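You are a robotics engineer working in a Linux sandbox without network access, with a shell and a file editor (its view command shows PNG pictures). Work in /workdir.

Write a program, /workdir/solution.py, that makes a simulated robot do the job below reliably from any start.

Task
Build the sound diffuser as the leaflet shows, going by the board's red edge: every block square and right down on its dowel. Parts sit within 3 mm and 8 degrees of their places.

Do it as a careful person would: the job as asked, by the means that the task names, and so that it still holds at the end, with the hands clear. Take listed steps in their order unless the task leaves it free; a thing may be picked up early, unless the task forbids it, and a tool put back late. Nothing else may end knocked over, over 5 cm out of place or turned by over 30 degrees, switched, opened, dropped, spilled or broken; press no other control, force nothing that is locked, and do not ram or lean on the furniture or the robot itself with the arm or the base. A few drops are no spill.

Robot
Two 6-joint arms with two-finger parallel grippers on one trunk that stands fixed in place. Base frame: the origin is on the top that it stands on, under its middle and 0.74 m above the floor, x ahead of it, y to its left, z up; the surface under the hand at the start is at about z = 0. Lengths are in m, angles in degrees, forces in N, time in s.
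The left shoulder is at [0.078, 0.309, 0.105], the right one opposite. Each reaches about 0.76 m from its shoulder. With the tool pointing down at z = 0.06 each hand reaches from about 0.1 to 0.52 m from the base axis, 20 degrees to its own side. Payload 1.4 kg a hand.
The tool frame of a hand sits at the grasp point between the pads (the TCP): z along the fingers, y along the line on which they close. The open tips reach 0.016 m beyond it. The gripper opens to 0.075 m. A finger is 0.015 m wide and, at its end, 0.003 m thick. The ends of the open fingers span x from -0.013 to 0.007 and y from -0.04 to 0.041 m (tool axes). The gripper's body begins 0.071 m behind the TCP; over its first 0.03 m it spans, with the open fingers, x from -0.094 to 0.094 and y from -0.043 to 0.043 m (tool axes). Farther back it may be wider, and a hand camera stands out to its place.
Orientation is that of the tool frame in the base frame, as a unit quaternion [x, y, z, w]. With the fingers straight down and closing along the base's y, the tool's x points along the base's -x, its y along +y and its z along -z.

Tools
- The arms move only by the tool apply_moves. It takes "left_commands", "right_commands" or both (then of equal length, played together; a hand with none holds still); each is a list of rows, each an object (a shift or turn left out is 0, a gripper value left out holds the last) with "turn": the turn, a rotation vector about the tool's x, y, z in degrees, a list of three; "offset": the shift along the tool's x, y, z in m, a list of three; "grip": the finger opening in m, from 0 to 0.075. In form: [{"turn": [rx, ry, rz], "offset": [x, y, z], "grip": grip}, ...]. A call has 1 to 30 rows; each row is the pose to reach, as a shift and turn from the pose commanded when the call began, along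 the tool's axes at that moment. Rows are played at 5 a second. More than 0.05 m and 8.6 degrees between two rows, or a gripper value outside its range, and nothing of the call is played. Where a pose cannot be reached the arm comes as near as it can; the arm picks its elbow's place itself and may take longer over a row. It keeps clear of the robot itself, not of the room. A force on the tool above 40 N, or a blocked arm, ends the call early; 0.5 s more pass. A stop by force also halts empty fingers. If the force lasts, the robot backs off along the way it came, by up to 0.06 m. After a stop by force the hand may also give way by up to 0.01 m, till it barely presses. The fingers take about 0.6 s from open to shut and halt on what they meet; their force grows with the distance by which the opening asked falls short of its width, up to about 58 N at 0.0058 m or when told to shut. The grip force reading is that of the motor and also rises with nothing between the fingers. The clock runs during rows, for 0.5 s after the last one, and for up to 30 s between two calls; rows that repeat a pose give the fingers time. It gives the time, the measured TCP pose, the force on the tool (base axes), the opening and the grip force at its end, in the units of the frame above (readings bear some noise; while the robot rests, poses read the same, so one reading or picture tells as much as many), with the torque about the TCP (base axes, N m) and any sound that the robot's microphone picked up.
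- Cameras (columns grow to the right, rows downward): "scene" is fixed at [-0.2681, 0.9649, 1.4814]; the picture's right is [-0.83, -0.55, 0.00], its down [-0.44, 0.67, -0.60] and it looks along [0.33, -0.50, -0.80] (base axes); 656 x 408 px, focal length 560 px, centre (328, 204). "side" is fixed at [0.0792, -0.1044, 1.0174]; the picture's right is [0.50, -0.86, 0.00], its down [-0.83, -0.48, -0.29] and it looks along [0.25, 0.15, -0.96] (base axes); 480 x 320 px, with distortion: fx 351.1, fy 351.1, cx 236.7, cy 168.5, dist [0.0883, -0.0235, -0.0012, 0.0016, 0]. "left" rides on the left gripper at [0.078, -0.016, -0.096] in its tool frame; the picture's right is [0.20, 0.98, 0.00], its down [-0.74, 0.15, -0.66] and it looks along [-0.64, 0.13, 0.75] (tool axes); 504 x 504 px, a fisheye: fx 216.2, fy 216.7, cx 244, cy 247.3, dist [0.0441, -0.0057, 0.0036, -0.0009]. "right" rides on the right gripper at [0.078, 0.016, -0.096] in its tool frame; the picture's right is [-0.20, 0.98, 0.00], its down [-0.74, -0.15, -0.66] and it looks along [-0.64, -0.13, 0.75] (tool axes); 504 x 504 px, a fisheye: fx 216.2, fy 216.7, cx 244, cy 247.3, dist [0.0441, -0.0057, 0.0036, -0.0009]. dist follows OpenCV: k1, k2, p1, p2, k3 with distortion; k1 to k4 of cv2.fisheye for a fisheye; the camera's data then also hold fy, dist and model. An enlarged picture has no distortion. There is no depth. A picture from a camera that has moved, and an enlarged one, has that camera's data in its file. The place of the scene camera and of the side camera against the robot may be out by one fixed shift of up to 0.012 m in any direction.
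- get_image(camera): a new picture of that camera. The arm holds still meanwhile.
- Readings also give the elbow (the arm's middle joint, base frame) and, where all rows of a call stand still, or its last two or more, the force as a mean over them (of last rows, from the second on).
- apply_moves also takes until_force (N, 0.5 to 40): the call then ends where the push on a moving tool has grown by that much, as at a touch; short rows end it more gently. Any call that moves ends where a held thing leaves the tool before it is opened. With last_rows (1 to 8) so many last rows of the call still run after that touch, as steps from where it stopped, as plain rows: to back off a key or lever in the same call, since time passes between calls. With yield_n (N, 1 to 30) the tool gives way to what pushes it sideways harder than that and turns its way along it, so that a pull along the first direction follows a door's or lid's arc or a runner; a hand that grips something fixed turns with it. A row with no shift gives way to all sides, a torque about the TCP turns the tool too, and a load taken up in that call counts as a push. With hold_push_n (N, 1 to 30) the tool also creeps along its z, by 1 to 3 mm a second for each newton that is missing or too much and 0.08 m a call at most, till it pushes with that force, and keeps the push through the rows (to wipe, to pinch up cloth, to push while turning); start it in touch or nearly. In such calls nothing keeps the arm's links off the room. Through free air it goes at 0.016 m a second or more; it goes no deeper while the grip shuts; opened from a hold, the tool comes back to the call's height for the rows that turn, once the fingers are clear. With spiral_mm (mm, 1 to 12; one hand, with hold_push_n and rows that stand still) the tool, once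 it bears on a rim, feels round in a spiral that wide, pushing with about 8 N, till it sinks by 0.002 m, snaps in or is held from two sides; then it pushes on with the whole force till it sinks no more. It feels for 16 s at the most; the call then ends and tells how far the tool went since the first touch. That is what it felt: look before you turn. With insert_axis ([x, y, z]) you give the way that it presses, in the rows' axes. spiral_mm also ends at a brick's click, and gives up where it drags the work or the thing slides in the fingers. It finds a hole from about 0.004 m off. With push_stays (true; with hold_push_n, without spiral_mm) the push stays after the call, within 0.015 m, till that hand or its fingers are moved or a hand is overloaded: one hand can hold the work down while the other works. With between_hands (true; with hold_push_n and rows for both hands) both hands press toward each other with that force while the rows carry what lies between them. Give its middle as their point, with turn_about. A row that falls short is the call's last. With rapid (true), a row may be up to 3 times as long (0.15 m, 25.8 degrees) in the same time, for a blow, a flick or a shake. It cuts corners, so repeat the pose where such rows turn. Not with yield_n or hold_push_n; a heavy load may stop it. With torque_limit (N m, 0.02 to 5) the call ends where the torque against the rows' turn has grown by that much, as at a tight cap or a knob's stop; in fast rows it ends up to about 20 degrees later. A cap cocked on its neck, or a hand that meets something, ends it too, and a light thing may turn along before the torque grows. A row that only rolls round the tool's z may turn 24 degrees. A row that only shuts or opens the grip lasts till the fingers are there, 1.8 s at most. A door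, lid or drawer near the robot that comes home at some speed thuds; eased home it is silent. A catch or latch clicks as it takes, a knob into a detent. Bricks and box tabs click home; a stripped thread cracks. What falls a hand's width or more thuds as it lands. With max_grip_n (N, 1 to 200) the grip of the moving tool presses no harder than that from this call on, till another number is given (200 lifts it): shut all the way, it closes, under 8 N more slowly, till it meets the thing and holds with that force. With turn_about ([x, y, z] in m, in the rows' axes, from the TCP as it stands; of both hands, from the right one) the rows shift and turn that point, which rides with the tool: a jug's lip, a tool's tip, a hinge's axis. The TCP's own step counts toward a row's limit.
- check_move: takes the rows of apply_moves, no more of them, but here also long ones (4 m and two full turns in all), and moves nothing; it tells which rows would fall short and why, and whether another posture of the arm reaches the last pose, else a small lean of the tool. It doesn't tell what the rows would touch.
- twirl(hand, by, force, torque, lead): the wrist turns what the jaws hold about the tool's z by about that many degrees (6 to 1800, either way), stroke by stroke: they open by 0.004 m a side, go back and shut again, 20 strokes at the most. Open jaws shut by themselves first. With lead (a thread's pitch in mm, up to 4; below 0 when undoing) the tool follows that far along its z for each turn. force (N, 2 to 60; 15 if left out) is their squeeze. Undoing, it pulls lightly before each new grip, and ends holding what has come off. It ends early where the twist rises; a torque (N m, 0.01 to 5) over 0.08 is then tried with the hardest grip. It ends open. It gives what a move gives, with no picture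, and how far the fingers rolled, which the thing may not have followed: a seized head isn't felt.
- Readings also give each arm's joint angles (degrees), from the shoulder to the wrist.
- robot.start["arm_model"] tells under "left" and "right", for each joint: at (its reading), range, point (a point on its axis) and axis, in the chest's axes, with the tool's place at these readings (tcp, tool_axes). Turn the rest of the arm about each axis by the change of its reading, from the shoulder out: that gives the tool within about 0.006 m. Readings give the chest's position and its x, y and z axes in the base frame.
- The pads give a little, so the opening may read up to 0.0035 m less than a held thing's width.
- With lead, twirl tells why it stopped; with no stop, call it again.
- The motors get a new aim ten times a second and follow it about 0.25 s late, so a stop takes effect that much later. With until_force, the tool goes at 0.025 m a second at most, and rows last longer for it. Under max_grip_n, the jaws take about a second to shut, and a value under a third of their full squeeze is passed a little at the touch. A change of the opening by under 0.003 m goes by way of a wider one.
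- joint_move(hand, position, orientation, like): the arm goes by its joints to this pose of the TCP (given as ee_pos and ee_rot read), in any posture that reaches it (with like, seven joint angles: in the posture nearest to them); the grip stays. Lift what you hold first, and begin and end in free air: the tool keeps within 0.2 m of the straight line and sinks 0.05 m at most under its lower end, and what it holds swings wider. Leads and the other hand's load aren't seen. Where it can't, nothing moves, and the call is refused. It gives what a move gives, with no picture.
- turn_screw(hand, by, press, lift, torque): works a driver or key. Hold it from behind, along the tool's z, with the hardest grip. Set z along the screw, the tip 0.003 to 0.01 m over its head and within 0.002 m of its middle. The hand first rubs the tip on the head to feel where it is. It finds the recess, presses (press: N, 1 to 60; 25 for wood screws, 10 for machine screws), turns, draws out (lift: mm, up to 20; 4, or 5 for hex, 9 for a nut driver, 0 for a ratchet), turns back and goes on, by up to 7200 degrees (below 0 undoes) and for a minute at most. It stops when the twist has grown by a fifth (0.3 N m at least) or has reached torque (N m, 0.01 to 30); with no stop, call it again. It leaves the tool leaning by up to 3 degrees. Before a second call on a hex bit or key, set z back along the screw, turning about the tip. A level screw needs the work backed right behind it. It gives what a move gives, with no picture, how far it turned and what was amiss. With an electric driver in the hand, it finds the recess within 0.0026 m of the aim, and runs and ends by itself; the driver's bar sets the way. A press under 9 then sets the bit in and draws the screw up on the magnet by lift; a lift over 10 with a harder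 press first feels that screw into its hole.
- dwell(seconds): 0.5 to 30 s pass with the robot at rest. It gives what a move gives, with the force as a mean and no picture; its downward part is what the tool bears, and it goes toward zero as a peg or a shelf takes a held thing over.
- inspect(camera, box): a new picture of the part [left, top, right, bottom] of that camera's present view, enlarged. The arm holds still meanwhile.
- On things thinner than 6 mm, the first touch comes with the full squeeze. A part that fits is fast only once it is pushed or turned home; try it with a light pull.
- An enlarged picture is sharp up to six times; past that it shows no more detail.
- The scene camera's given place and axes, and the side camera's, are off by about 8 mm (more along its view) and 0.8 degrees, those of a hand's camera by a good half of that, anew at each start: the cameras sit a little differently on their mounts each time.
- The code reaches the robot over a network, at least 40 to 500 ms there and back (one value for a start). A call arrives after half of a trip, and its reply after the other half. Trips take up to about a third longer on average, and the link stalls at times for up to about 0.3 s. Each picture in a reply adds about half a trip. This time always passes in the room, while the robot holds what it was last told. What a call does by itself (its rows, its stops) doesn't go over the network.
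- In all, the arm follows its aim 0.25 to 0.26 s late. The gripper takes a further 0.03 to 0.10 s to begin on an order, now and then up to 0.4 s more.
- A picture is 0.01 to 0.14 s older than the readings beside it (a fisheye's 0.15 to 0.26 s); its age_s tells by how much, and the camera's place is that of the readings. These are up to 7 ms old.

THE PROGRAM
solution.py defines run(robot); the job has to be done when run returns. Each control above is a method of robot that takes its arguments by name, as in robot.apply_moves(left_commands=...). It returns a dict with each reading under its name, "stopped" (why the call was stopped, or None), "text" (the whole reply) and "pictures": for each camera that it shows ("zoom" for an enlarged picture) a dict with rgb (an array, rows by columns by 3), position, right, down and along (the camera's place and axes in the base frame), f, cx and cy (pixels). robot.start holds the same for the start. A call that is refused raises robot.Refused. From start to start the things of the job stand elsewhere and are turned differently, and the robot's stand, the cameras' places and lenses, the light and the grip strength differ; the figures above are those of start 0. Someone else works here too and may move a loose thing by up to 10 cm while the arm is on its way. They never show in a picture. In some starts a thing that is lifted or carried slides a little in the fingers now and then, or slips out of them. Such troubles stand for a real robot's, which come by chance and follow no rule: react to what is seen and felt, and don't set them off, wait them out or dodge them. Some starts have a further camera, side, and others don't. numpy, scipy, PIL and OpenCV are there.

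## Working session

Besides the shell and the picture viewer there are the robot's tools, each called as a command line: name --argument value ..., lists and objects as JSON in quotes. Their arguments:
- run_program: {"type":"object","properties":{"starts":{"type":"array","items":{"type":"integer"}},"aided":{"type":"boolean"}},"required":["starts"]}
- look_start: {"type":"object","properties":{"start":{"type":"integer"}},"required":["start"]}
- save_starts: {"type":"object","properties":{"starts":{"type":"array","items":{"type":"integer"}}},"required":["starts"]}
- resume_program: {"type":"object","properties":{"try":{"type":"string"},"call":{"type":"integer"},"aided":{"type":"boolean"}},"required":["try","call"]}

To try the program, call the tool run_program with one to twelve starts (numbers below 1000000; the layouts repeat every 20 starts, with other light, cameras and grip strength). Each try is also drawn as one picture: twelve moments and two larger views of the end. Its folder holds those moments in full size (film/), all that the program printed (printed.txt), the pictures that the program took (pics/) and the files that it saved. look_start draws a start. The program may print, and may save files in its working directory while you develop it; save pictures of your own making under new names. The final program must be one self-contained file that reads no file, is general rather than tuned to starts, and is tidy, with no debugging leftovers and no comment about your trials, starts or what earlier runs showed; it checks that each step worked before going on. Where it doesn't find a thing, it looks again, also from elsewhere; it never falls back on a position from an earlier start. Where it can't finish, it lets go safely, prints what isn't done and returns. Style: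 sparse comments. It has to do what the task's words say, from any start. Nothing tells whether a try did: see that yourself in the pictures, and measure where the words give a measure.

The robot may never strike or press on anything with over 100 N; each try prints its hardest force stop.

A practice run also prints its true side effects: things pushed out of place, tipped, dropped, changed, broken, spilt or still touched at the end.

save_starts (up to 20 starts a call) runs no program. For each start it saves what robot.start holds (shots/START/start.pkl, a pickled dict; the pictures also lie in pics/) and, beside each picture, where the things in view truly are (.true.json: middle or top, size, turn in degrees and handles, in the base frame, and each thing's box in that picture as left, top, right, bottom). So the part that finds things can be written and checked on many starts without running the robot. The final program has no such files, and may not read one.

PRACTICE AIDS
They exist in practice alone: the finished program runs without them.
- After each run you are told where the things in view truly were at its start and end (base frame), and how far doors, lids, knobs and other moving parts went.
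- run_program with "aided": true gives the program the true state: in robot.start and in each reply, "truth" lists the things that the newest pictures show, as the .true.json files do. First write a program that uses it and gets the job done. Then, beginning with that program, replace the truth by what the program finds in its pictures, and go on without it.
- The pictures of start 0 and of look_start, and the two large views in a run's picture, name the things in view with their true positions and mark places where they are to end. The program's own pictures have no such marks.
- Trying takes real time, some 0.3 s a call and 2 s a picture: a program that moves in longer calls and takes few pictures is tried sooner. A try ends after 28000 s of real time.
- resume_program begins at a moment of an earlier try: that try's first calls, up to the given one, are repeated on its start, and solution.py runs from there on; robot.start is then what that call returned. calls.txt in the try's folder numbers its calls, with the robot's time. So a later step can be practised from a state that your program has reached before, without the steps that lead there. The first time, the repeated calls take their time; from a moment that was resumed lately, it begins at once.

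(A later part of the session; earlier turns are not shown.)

View /workdir/v/m.png

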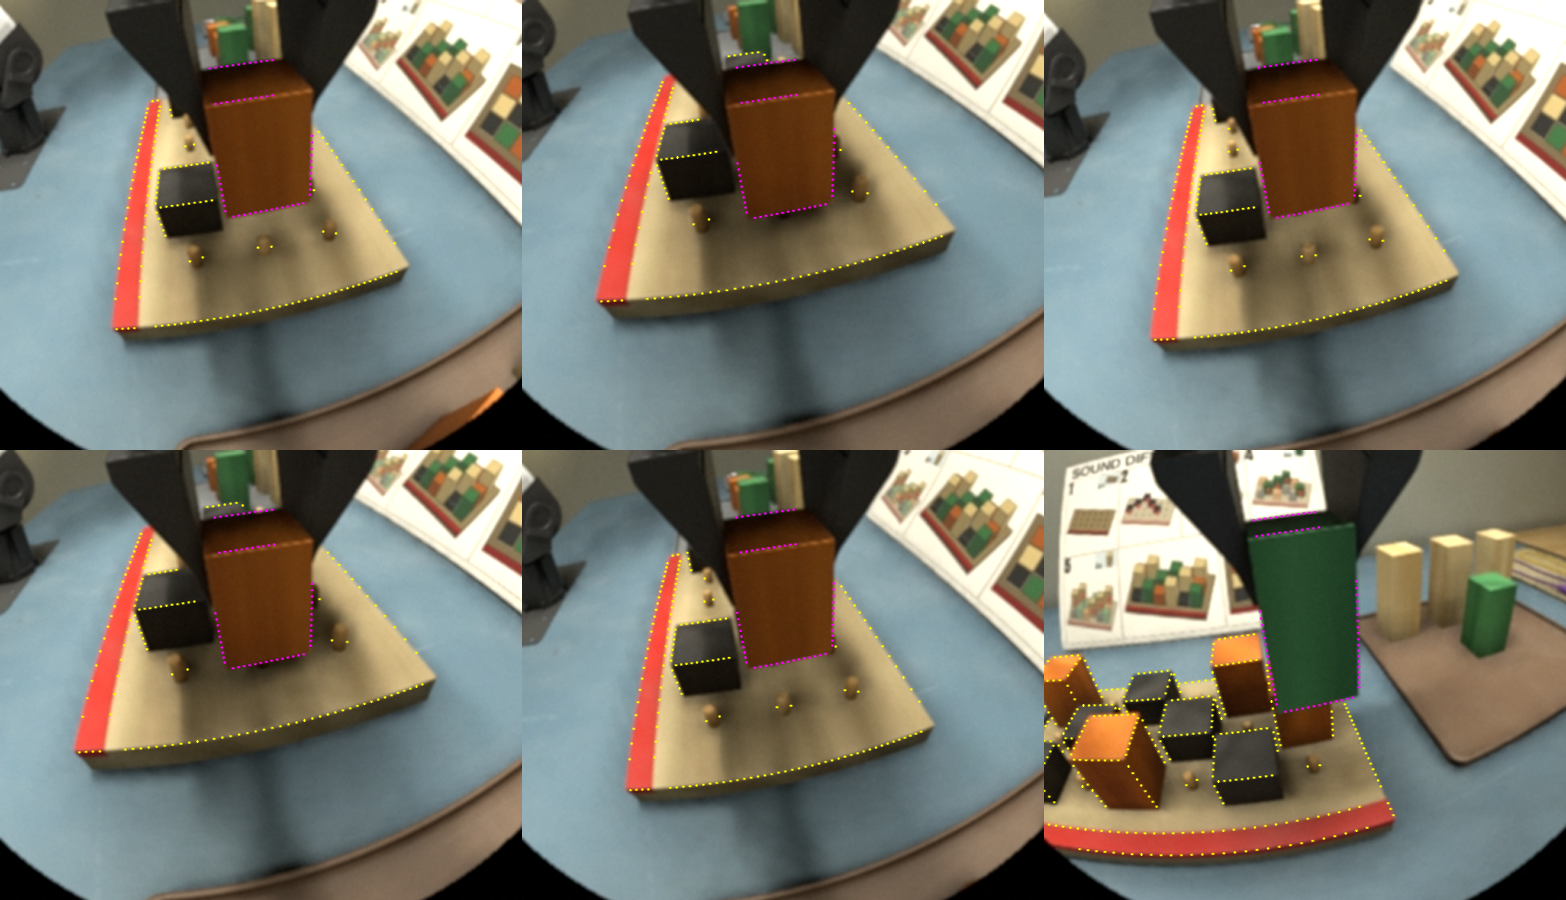

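```bash
cd /workdir; wc -l src/*.py; cat src/1_geom.py src/3_arm.py
```

```text
  257 src/1_geom.py
  533 src/2_vision.py
  308 src/3_arm.py
  343 src/4_scene.py
  502 src/5_job.py
 1943 total
"""Builds the sound diffuser: reads the leaflet's plan and sets each block on its dowel, shortest first."""
import functools
import itertools
from collections import namedtuple

import cv2
import numpy as np
from scipy.ndimage import uniform_filter
from scipy.optimize import least_squares
from scipy.spatial import cKDTree
from scipy.spatial.transform import Rotation

DEG = np.pi / 180
SHORT, MEDIUM, LONG, TALL, RED = range(5)
WOOD = TALL
NAMES = ("short", "medium", "long", "tall")
HEIGHTS = (0.030, 0.055, 0.080, 0.105)
SIDE = 0.038
CHAMFER = 0.0003
PITCH = 0.041
BOARD_HALF = np.array([0.14, 0.085])
BOARD_TOP = 0.021
STRIP = 0.015
PLAN_CELL = 0.02
DOWEL = 0.014
DOWEL_RADIUS = 0.004
CELLS = {(i, j): np.array([(i - 2.5) * PITCH, (j - 1) * PITCH + 0.0062, BOARD_TOP])
         for i in range(6) for j in range(3)}

SHOULDERS = {"left": np.array([0.06, 0.3, 0.105]), "right": np.array([0.06, -0.3, 0.105])}
LINKS = (0.02, 0.264, 0.25224, 0.074)
ELBOW_BEND = 13.761 * DEG
WRIST_TO_TCP = np.array([0.044, 0.0, 0.1663])
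JOINT_LOW = np.array([-140, -60, 30, -88, -88, -118]) * DEG
JOINT_HIGH = np.array([140, 118, 165, 88, 88, 118]) * DEG


# ---------------------------------------------------------------- geometry

def rot_x(a):
    c, s = np.cos(a), np.sin(a)
    return np.array([[1, 0, 0], [0, c, -s], [0, s, c]])


def rot_y(a):
    c, s = np.cos(a), np.sin(a)
    return np.array([[c, 0, s], [0, 1, 0], [-s, 0, c]])


def rot_z(a):
    c, s = np.cos(a), np.sin(a)
    return np.array([[c, -s, 0], [s, c, 0], [0, 0, 1]])


def pose(R=None, p=(0, 0, 0)):
    T = np.eye(4)
    T[:3, 3] = p
    if R is not None:
        T[:3, :3] = R
    return T


def poses(turns, places):
    """Every turn at every place."""
    T = np.tile(np.eye(4), (len(turns), len(places), 1, 1))
    T[..., :3, :3], T[..., :3, 3] = np.array(turns)[:, None], places
    return T.reshape(-1, 4, 4)


def inv(T):
    return pose(T[:3, :3].T, -T[:3, :3].T @ T[:3, 3])


def apply(T, points):
    return np.asarray(points) @ T[:3, :3].T + T[:3, 3]


def from_twist(v):
    return pose(cv2.Rodrigues(np.array(v[3:], float))[0], v[:3])


def to_twist(T):
    return np.r_[T[:3, 3], Rotation.from_matrix(T[:3, :3]).as_rotvec()]


def blend(A, B, t):
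    return A @ from_twist(to_twist(inv(A) @ B) * t)


def in_steps(stops, shift, turn):
    """Poses from the first stop, which is left out, through the others, no farther apart than this."""
    steps = []
    for a, b in zip(stops, stops[1:]):
        v = to_twist(inv(a) @ b)
        count = int(max(norm(v[:3]) / shift, norm(v[3:]) / turn)) + 1
        steps += [blend(a, b, (i + 1) / count) for i in range(count)]
    return steps


def raised(T, dz):
    return pose(p=(0, 0, dz)) @ T


def yaw_of(T):
    return np.arctan2(T[1, 0], T[0, 0])


def levelled(T, z=0.0):
    return pose(rot_z(yaw_of(T)), (T[0, 3], T[1, 3], z))


def wrap(a, period=2 * np.pi):
    return (a + period / 2) % period - period / 2


def norm(v):
    return np.linalg.norm(v, axis=-1)


def unit(v):
    return v / (norm(v)[..., None] + 1e-12)


def spread(mm, deg):
    """Covariance of a twist from its standard deviations."""
    return np.diag(np.r_[np.full(3, 1e-3) * mm, np.full(3, DEG) * deg] ** 2)


def carry_spread(T, cov):
    """Covariance of a twist about frame T, given in the frame that T stands in."""
    R, p = T[:3, :3], T[:3, 3]
    A = np.block([[R, np.cross(p, R.T).T], [np.zeros((3, 3)), R]])
    return A @ cov @ A.T


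def tool_pose(p, heading, tilt):
    """Fingers down, leaning by tilt toward heading, closing across the heading."""
    return pose(rot_z(heading) @ rot_y(np.pi - tilt), p)


def heading_of(T):
    return np.arctan2(-T[0, 1], T[1, 1])


def tilt_of(T):
    return np.arctan2(-T[2, 0], -T[2, 2])


def forward(hand, q):
    a, b = q[1] + q[2] - ELBOW_BEND, q[1] + q[2] + q[3]
    r = LINKS[0] + LINKS[1] * np.sin(q[1]) + LINKS[2] * np.sin(a) + LINKS[3] * np.sin(b)
    z = LINKS[1] * np.cos(q[1]) + LINKS[2] * np.cos(a) + LINKS[3] * np.cos(b)
    R = rot_z(q[0]) @ rot_y(b) @ rot_x(q[4]) @ rot_z(q[5])
    return pose(R, SHOULDERS[hand] + [r * np.cos(q[0]), r * np.sin(q[0]), z] + R @ WRIST_TO_TCP)


def inverse(hand, T):
    """Joint angles for a tool pose; beyond reach the elbow comes out past its limit."""
    R = T[:3, :3]
    w = T[:3, 3] - R @ WRIST_TO_TCP - SHOULDERS[hand]
    q0 = np.arctan2(w[1], w[0])
    M = rot_z(-q0) @ R
    pitch = np.arctan2(M[0, 2], M[2, 2]) % (2 * np.pi)
    r = np.hypot(w[0], w[1]) - LINKS[0] - LINKS[3] * np.sin(pitch)
    z = w[2] - LINKS[3] * np.cos(pitch)
    k = (r * r + z * z - LINKS[1] ** 2 - LINKS[2] ** 2) / (2 * LINKS[1] * LINKS[2])
    bend = np.arccos(max(k, -1)) if k < 0.96 else -k
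    q1 = np.arctan2(r, z) - np.arctan2(LINKS[2] * np.sin(bend), LINKS[1] + LINKS[2] * k)
    q2 = bend + ELBOW_BEND
    return np.array([q0, q1, q2, pitch - q1 - q2, np.arcsin(np.clip(-M[1, 2], -1, 1)), np.arctan2(M[1, 0], M[1, 1])])


def link_points(hand, q):
    upper, lower = (rot_z(q[0]) @ rot_y(a)[:, 2] for a in (q[1], q[1] + q[2] - ELBOW_BEND))
    shoulder = SHOULDERS[hand] + LINKS[0] * rot_z(q[0])[:, 0]
    points = [shoulder + d * upper for d in (0.15, 0.2, LINKS[1])]
    return points + [points[-1] + d * lower for d in (0.08, 0.16, LINKS[2])]


def joint_margin(q):
    return min((q - JOINT_LOW).min(), (JOINT_HIGH - q).min())


class Box:
    def __init__(self, T, half):
        self.T, self.half = T, np.asarray(half, float)

    @property
    def middle(self):
        return self.T[:3, 3]

    def distance(self, points):
        d = np.abs(apply(inv(self.T), points)) - self.half
        return norm(np.maximum(d, 0)) + np.minimum(d.max(-1), 0)

    def entry(self, eye, rays, grow):
        """At what multiple of each ray the box is met; infinite where it is missed."""
        o, d = apply(inv(self.T), eye), rays @ self.T[:3, :3]
        d[np.abs(d) < 1e-9] = 1e-9
        a, b = (-self.half - grow - o) / d, (self.half + grow - o) / d
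        near, far = np.minimum(a, b).max(-1), np.maximum(a, b).min(-1)
        return np.where((near < far) & (far > 0), near, np.inf)

    def lattice(self, counts=(2, 2, 2)):
        """Points through the box; by default its corners."""
        return apply(self.T, np.array(list(itertools.product(*(np.linspace(-1, 1, n) for n in counts)))) * self.half)

    def top(self):
        return self.middle[2] + np.abs(self.T[2, :3]) @ self.half

    def bottom(self):
        return self.middle[2] - np.abs(self.T[2, :3]) @ self.half


class Post:
    def __init__(self, place, radius, height):
        self.place, self.radius, self.height = place[:2], radius, height

    def distance(self, points):
        d = np.stack([norm(points[..., :2] - self.place) - self.radius, points[..., 2] - self.height], -1)
        return norm(np.maximum(d, 0)) + np.minimum(d.max(-1), 0)


class Cloud:
    def __init__(self, points):
        self.tree = cKDTree(points)

    def distance(self, points):
        return np.minimum(self.tree.query(points, distance_upper_bound=0.07)[0], 1.0)


def block_half(kind):
    return np.array([SIDE, SIDE, HEIGHTS[kind]]) / 2


class Block(Box):
    """Its frame is at its middle, with the hole at the -z end."""

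    def __init__(self, kind, T):
        super().__init__(T, block_half(kind))
        self.kind = kind
        self.cell = self.on_board = None
        self.doubt = None

    def upright(self):
        return self.T[2, 2] > 0.8

    def resting_frame(self):
        """The quarter turns of its frame that bring its z nearest to the vertical."""
        turns = [rot_x(a * DEG) for a in (0, 90, 180, 270)] + [rot_y(a * DEG) for a in (90, 270)]
        return max(turns, key=lambda S: self.T[2, :3] @ S[:, 2]).round()

    def gap(self, others):
        skin = self.lattice((5, 5, 7))
        return min((other.distance(skin).min() for other in others), default=1.0)


# ---------------------------------------------------------------- an arm

MOUNTS = {"left": from_twist([0.07802, -0.01605, -0.0966, -0.59965, -0.48779, 1.30351]),
          "right": from_twist([0.07861, 0.01613, -0.09601, -0.51498, -0.63231, 1.68968])}
# A finger's outline as its hand's camera sees it; y counts from the pad.
FINGER_BACK = np.array([[3.7, 26.9, -56.2], [4.8, 7.0, -10.6], [4.4, 2.5, 16.0]]) * 1e-3
FINGER_FRONT = np.array([[4.4, 0.0, 16.0], [-5.4, -0.4, 15.5], [-18.6, -0.2, 1.7], [-56.0, 2.3, -39.6]]) * 1e-3
# Balls (x, y, z, radius) that cover a finger and the rest of the hand.
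FINGER_BALLS = np.array([[-5, 1, 14, 2], [3, 1, 14, 2], [2, 3, 2, 3], [2, 4, -10, 4], [-12, 2, 5, 3], [-20, 4, -5, 5],
                         [-2, 6, -22, 7], [-2, 10, -36, 9], [-30, 6, -20, 8], [-4, 16, -54, 12], [-45, 8, -38, 10],
                         [-28, 14, -48, 12], [-64, 12, -52, 12], [-84, 12, -56, 12]]) * 1e-3
HAND_BALLS = np.array([[-5, -40, -78, 16], [-5, 40, -78, 16], [-5, 0, -78, 16], [-80, -40, -74, 16], [-80, 0, -70, 16],
                       [-80, 40, -74, 16], [-44, 0, -100, 36], [-44, 0, -160, 36], [-105, 0, -166, 42]]) * 1e-3
# Spread of the arm's errors: its stand, joint zeros, sag at three joints, and the hand's seat.
ERROR_SPREAD = np.r_[[0.004] * 3, [0.9 * DEG] * 3, [1.5 * DEG] * 6, [1.0 * DEG] * 3, [0.002] * 3, [0.7 * DEG] * 3]
CAMERA_SPREAD = spread(1.2, 0.35)
PAD = np.array([-0.002, 0.0, 0.008])
WIDE_OPEN = 0.075
MM_DEG = np.r_[[1e3] * 3, [1 / DEG] * 3]  # DBG


def grip_width(block, hold):
    return 2 * block.half[np.abs(hold[1, :3]).argmax()]


class Trouble(Exception):
    """A step did not work."""


# The last three come of pictures that show too little to compute with.
FAILURES = (Trouble, ValueError, IndexError, cv2.error)


class Arm:
    """Poses are true ones, in the room, unless they are called read or commanded."""

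    def __init__(self, robot, hand):
        self.robot, self.hand = robot, hand
        self.mount = MOUNTS[hand]
        self.errors = np.zeros(len(ERROR_SPREAD))
        self.drift = np.eye(4)
        self.balance = np.ones(3)
        self.load = self.hold = None
        self.friction = 2.0
        self._note(robot.start)
        self.commanded = self.read

    def call(self, control, **arguments):
        try:
            return control(**arguments)
        except self.robot.Refused as refusal:
            raise Trouble(f"the robot refused ({refusal})") from None

    def _note(self, reply):
        j = np.array(reply[self.hand + "_joint angles"]) * DEG
        s = -1 if self.hand == "left" else 1
        by_joints = forward(self.hand, [s * j[0], j[1], j[3], j[4], s * (j[5] - np.pi / 2), s * j[6]])
        by_pose = pose(Rotation.from_quat(reply[self.hand + "_ee_rot"]).as_matrix())
        self.read = pose(blend(by_joints, by_pose, 0.5)[:3, :3], reply[self.hand + "_ee_pos"])
        self.opening = reply[self.hand + "_gripper_width"]
        self.force = np.array(reply[self.hand + "_force"])

    def model(self, q, errors=None):
        e = self.errors if errors is None else errors
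        wrist = np.sin(q[1] + q[2] + q[3])
        elbow = np.sin(q[1] + q[2] - ELBOW_BEND) + 0.25 * wrist
        sag = np.r_[0, e[12:15] * [np.sin(q[1]) + 0.55 * elbow, elbow, wrist], 0, 0]
        stand = pose(p=SHOULDERS[self.hand])
        return stand @ from_twist(e[:6]) @ inv(stand) @ forward(self.hand, q + e[6:12] + sag) @ from_twist(e[15:])

    def joints_for(self, T):
        read = T = inv(self.drift) @ T
        for _ in range(3):
            q = inverse(self.hand, read)
            if q[2] < 0:
                return q
            read = read @ inv(self.model(q)) @ T
        return inverse(self.hand, read)

    @property
    def joints(self):
        return inverse(self.hand, self.read)

    @property
    def T(self):
        return self.drift @ self.model(self.joints)

    def holds(self):
        return abs(self.opening - grip_width(self.load, self.hold) + 0.001) < 0.004

    def carried(self):
        """The load in the tool's frame, with room for it to slide down."""
        if not self.load:
            return None
        down = -0.007 * (self.T @ self.hold)[2, :3].round()
        return Box(self.hold @ pose(p=down), self.load.half + np.abs(down))

    def outward(self, bearing, radius, z, tilt):
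        return tool_pose(np.r_[SHOULDERS[self.hand][:2] + radius * rot_z(bearing)[:2, 0], z], bearing, tilt)

    def bearing(self, point):
        d = point - SHOULDERS[self.hand]
        return np.arctan2(d[1], d[0])

    def clearances(self, path, opening, things, carried=None):
        """The least gap at each posture of a path round the arm and a box carried in the tool's frame."""
        finger = np.vstack([FINGER_BALLS + [0, width / 2, 0, 0] for width in {opening, min(opening, SIDE)}])
        camera = apply(self.mount, [0, 0, -0.01])
        balls = [finger, finger * [1, -1, 1, 1], HAND_BALLS, [[*camera, 0.02], [*camera * [0.5, 0.6, 1.08], 0.012]]]
        balls = np.vstack(balls + ([np.c_[carried.lattice((3, 3, 3)), np.zeros(27)]] if carried else []))
        hand = np.array([apply(self.model(q), balls[:, :3]) for q in path])
        points = np.concatenate([hand, [link_points(self.hand, q) for q in path]], 1)
        gaps = np.min([points[..., 2]] + [thing.distance(points) for thing in things], 0)
        gaps -= np.r_[balls[:, 3], np.full(points.shape[1] - len(balls), 0.04)]
        # The robot keeps clear of its own shoulder by its readings.
        as_read = np.array([apply(forward(self.hand, q), balls[:, :3]) for q in path])
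        own = Post(SHOULDERS[self.hand], 0.069, 0.155).distance(as_read) - balls[:, 3]
        return np.minimum(gaps.min(1), own.min(1))

    def within_reach(self, T):
        """Joint angles for T, leaned outward as far as the wrist needs and drawn in as far as the elbow needs."""
        for _ in range(30):
            q = self.joints_for(T)
            if joint_margin(q) > 1.5 * DEG:
                return q
            ahead, side, _ = rot_z(q[0]).T
            if q[2] < JOINT_LOW[2] + 1.5 * DEG:
                T = pose(p=-0.005 * ahead) @ T
            else:
                T = pose(Rotation.from_rotvec(-2 * DEG * side).as_matrix() @ T[:3, :3], T[:3, 3])
        return None

    def play(self, reads, grip=None, free=True, **options):
        """Commands these poses one after another and tells why the move was stopped, if it was."""
        reads = in_steps([self.commanded] + reads, 0.045, 8.2 * DEG)
        for first in range(0, len(reads), 30):
            rows = []
            for T in reads[first:first + 30]:
                v = to_twist(inv(self.commanded) @ T)
                rows.append({"offset": v[:3].tolist(), "turn": (v[3:] / DEG).tolist()})
                if grip is not None:
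                    rows[-1]["grip"] = float(grip)
            reply = self.call(self.robot.apply_moves, **{self.hand + "_commands": rows}, **options)
            self._note(reply)
            if reply["stopped"]:
                print("    STOP", self.hand, reply["stopped"])  # DBG
                self.commanded = self.read
                return reply["stopped"]
            self.commanded = T
            if free:
                # Rows count from the last command, so this makes the next ones take up part of the lag.
                self.commanded = blend(T, self.read, 0.6)
                self.friction += 0.1 * (norm(self.force) - self.friction)
        return None

    def read_for(self, T):
        q = self.joints_for(T)
        if joint_margin(q) < 0:
            raise Trouble("a pose is out of reach")
        return forward(self.hand, q)

    def line(self, *goals, step=0.02, **options):
        reads = in_steps([self.commanded, *map(self.read_for, goals)], step, 5 * DEG)
        return self.play(reads, **options)

    def move(self, *goals, **options):
        if self.line(*goals, **options):
            raise Trouble("the arm was stopped")

    def feel(self, goal, step, force=8):
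        """A straight move that ends at a touch."""
        # The joints' friction shows as a force, and turns round with the motion.
        force += 2 * max(self.friction, min(norm(self.force), 5))
        return self.line(goal, step=step, free=False, until_force=float(min(force, 30)))

    def grip(self, opening, **options):
        return self.play([self.commanded], grip=opening, free=False, **options)

    def settle(self, T, point=(0, 0, 0), tolerance=0.0005, tries=3):
        """Goes to T again and again till the given point of the tool is there."""
        for _ in range(tries):
            now = self.T
            miss = (apply(now, point) - apply(T, point)) * [1, 1, 0.3]
            if norm(miss) < tolerance and norm(to_twist(inv(now) @ T)[3:]) < 0.8 * DEG:
                break
            self.move(T)

    def rise(self, height, **options):
        """Goes straight up, and leans outward only where the wrist needs it."""
        path = [self.within_reach(raised(self.T, dz)) for dz in np.linspace(0, height, int(height / 0.012) + 2)[1:]]
        return self.play([forward(self.hand, q) for q in itertools.takewhile(lambda q: q is not None, path)], **options)

    def route(self, start, T, things, opening, carried):
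        """The lowest way from the joint angles at the start to T that keeps clear of things, as joint angles."""
        goal = self.joints_for(T)
        if joint_margin(goal) < 0:
            return None
        ends, best = (self.model(start), T), (np.inf, None)
        low = min(E[2, 3] for E in ends)
        for height in np.arange(low, max(0.3, low + 0.1), 0.02):
            vias = [self.within_reach(raised(E, height - E[2, 3])) for E in ends if height > E[2, 3] + 0.002]
            if any(q is None for q in vias):
                continue
            stops = [start, *vias, goal]
            path = np.vstack([np.linspace(a, b, int(np.abs(a - b).max() / (2 * DEG)) + 2)
                              for a, b in zip(stops, stops[1:])])
            gaps = self.clearances(path, opening, things, carried)
            gone = np.r_[0, np.cumsum(np.abs(np.diff(path, axis=0)).max(1))]
            wanted = np.minimum(0.018, np.minimum(gaps[0] + 0.05 * gone, gaps[-1] + 0.05 * (gone[-1] - gone)) - 0.003)
            if (gaps >= wanted).all():
                return path
            risk = np.exp(-gaps / 0.003).sum()
            if risk < best[0] and gaps.min() > min(gaps[0], gaps[-1], 0.004) - 0.003:
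                best = (risk, path)
        return best[1]

    def travel(self, T, things, grip=None):
        self.drift = np.eye(4)
        path = self.route(inverse(self.hand, self.commanded), T, things, max(self.opening, grip or 0), self.carried())
        if path is None:
            raise Trouble("there is no clear way")
        reads = [self.commanded] + [forward(self.hand, q) for q in path[1:]]
        steps = np.array([to_twist(inv(a) @ b) for a, b in zip(reads, reads[1:])])
        cost = np.r_[0, np.cumsum(np.maximum(norm(steps[:, :3]) / 0.032, norm(steps[:, 3:]) / (7.5 * DEG)) + 1e-6)]
        pace = np.r_[0.4, np.ones(int(cost[-1])), 0.6, 0.25]
        at = np.interp(np.cumsum(pace) / pace.sum() * cost[-1], cost, np.arange(len(reads)))
        rows = [blend(reads[int(t)], reads[int(t) + 1], t % 1) for t in at[:-1]]
        if self.play(rows + reads[-1:] * 2, grip):
            raise Trouble("the arm was stopped on its way")

    def look(self):
        reply = self.call(self.robot.get_image, camera=self.hand)
        return self.adopt(View(reply["pictures"][self.hand], self.balance))

    def zoom(self, box):
        reply = self.call(self.robot.inspect, camera=self.hand, box=[int(b) for b in box])
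        return self.adopt(View(reply["pictures"]["zoom"], self.balance))

    def adopt(self, view):
        view.arm, view.opening = self, self.opening
        self.read = view.read_T @ inv(MOUNTS[self.hand])
        view.joints = self.joints
        self.locate(view)
        return view

    def locate(self, view):
        """Sets the pose of a view from this hand, and masks the hand out of it."""
        view.T = self.mount
        view.unmasked = view.__dict__.get("unmasked", view.free)
        hand = np.zeros(view.free.shape, np.uint8)
        for side in (-1, 1):
            finger = (np.vstack([FINGER_BACK, FINGER_FRONT]) + [0, view.opening / 2, 0]) * [1, side, 1]
            root = np.vstack([finger[[0, 6]], finger[[0, 6]] - [0, 0, 0.03]])
            for part in (finger[1:6], np.vstack([finger[[1, 5]], root])):
                cv2.fillConvexPoly(hand, view.outline(part), 1)
        body = Box(pose(p=(-0.044, 0, -0.13)), (0.052, 0.07, 0.078))
        cv2.fillConvexPoly(hand, view.outline(body.lattice()), 1)
        margin = 31 if self.mount is MOUNTS[self.hand] else 7
        view.free = view.unmasked * (1 - cv2.dilate(hand, np.ones((margin, margin))))
        view.T = self.drift @ self.model(view.joints) @ self.mount

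    def find_fingers(self, views):
        """Learns how the camera sits on the hand from the fingers' outline in the mean of its pictures."""
        first = views[0]
        view = View({"rgb": np.mean([v.rgb for v in views], 0), "f": first.focal[0], "fy": first.focal[1],
                     "cx": first.centre[0] + 0.5, "cy": first.centre[1] + 0.5, "model": first.lens, "dist": first.dist,
                     **dict(zip(("right", "down", "along", "position"), MOUNTS[self.hand][:3].T))})

        def marks(view, T):
            found = []
            for side, (chain, inward) in itertools.product((-1, 1), ((FINGER_BACK, -1), (FINGER_FRONT, 1))):
                points = (chain + [0, first.opening / 2, 0]) * [1, side, 1]
                found += [edge_marks(view, T, a, b, (0, side * inward, 0), SHORT) for a, b in zip(points, points[1:])]
            return np.vstack(found)

        cov = carry_spread(view.T, spread(4, 0.3))
        fit = max((Fit([view], marks, np.eye(4), cov, (reach, reach / 2, 4, 2)) for reach in (30, 20, 10)),
                  key=lambda f: f.support)
        print("  fingers", self.hand, round(fit.support, 2), (fit.twist[:3] * 1e3).round(1))  # DBG
        if fit.support > 0.6:
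            self.mount = inv(fit.T) @ view.T
        return fit.support > 0.6


def calibrate(arms, sightings, board):
    """Fits the arms' errors and the board's pose to sightings (view, board in its camera, covariance)."""
    count = len(ERROR_SPREAD)
    weights = [np.linalg.cholesky(np.linalg.inv(cov + carry_spread(inv(seen), spread(0.5, 0.15)))).T
               for _, seen, cov in sightings]

    def board_at(x):
        return board @ pose(rot_z(x[-1] * 10 * DEG), (x[-3] * 0.05, x[-2] * 0.05, 0))

    def residuals(x):
        errors = {arm: x[i * count:(i + 1) * count] * ERROR_SPREAD for i, arm in enumerate(arms)}
        to_board = inv(board_at(x))
        return np.concatenate([W @ to_twist(to_board @ v.arm.model(v.joints, errors[v.arm]) @ v.arm.mount @ seen)
                               for (v, seen, _), W in zip(sightings, weights)] + [x])

    x = np.r_[np.concatenate([arm.errors / ERROR_SPREAD for arm in arms]), 0, 0, 0]
    for loss in ("soft_l1", "cauchy"):
        result = least_squares(residuals, x, loss=loss, f_scale=2.5, max_nfev=15, ftol=1e-3)
        x = result.x
    for i, arm in enumerate(arms):
        arm.errors = x[i * count:(i + 1) * count] * ERROR_SPREAD
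    return board_at(x), norm(result.fun[:6 * len(sightings)].reshape(-1, 6))
```

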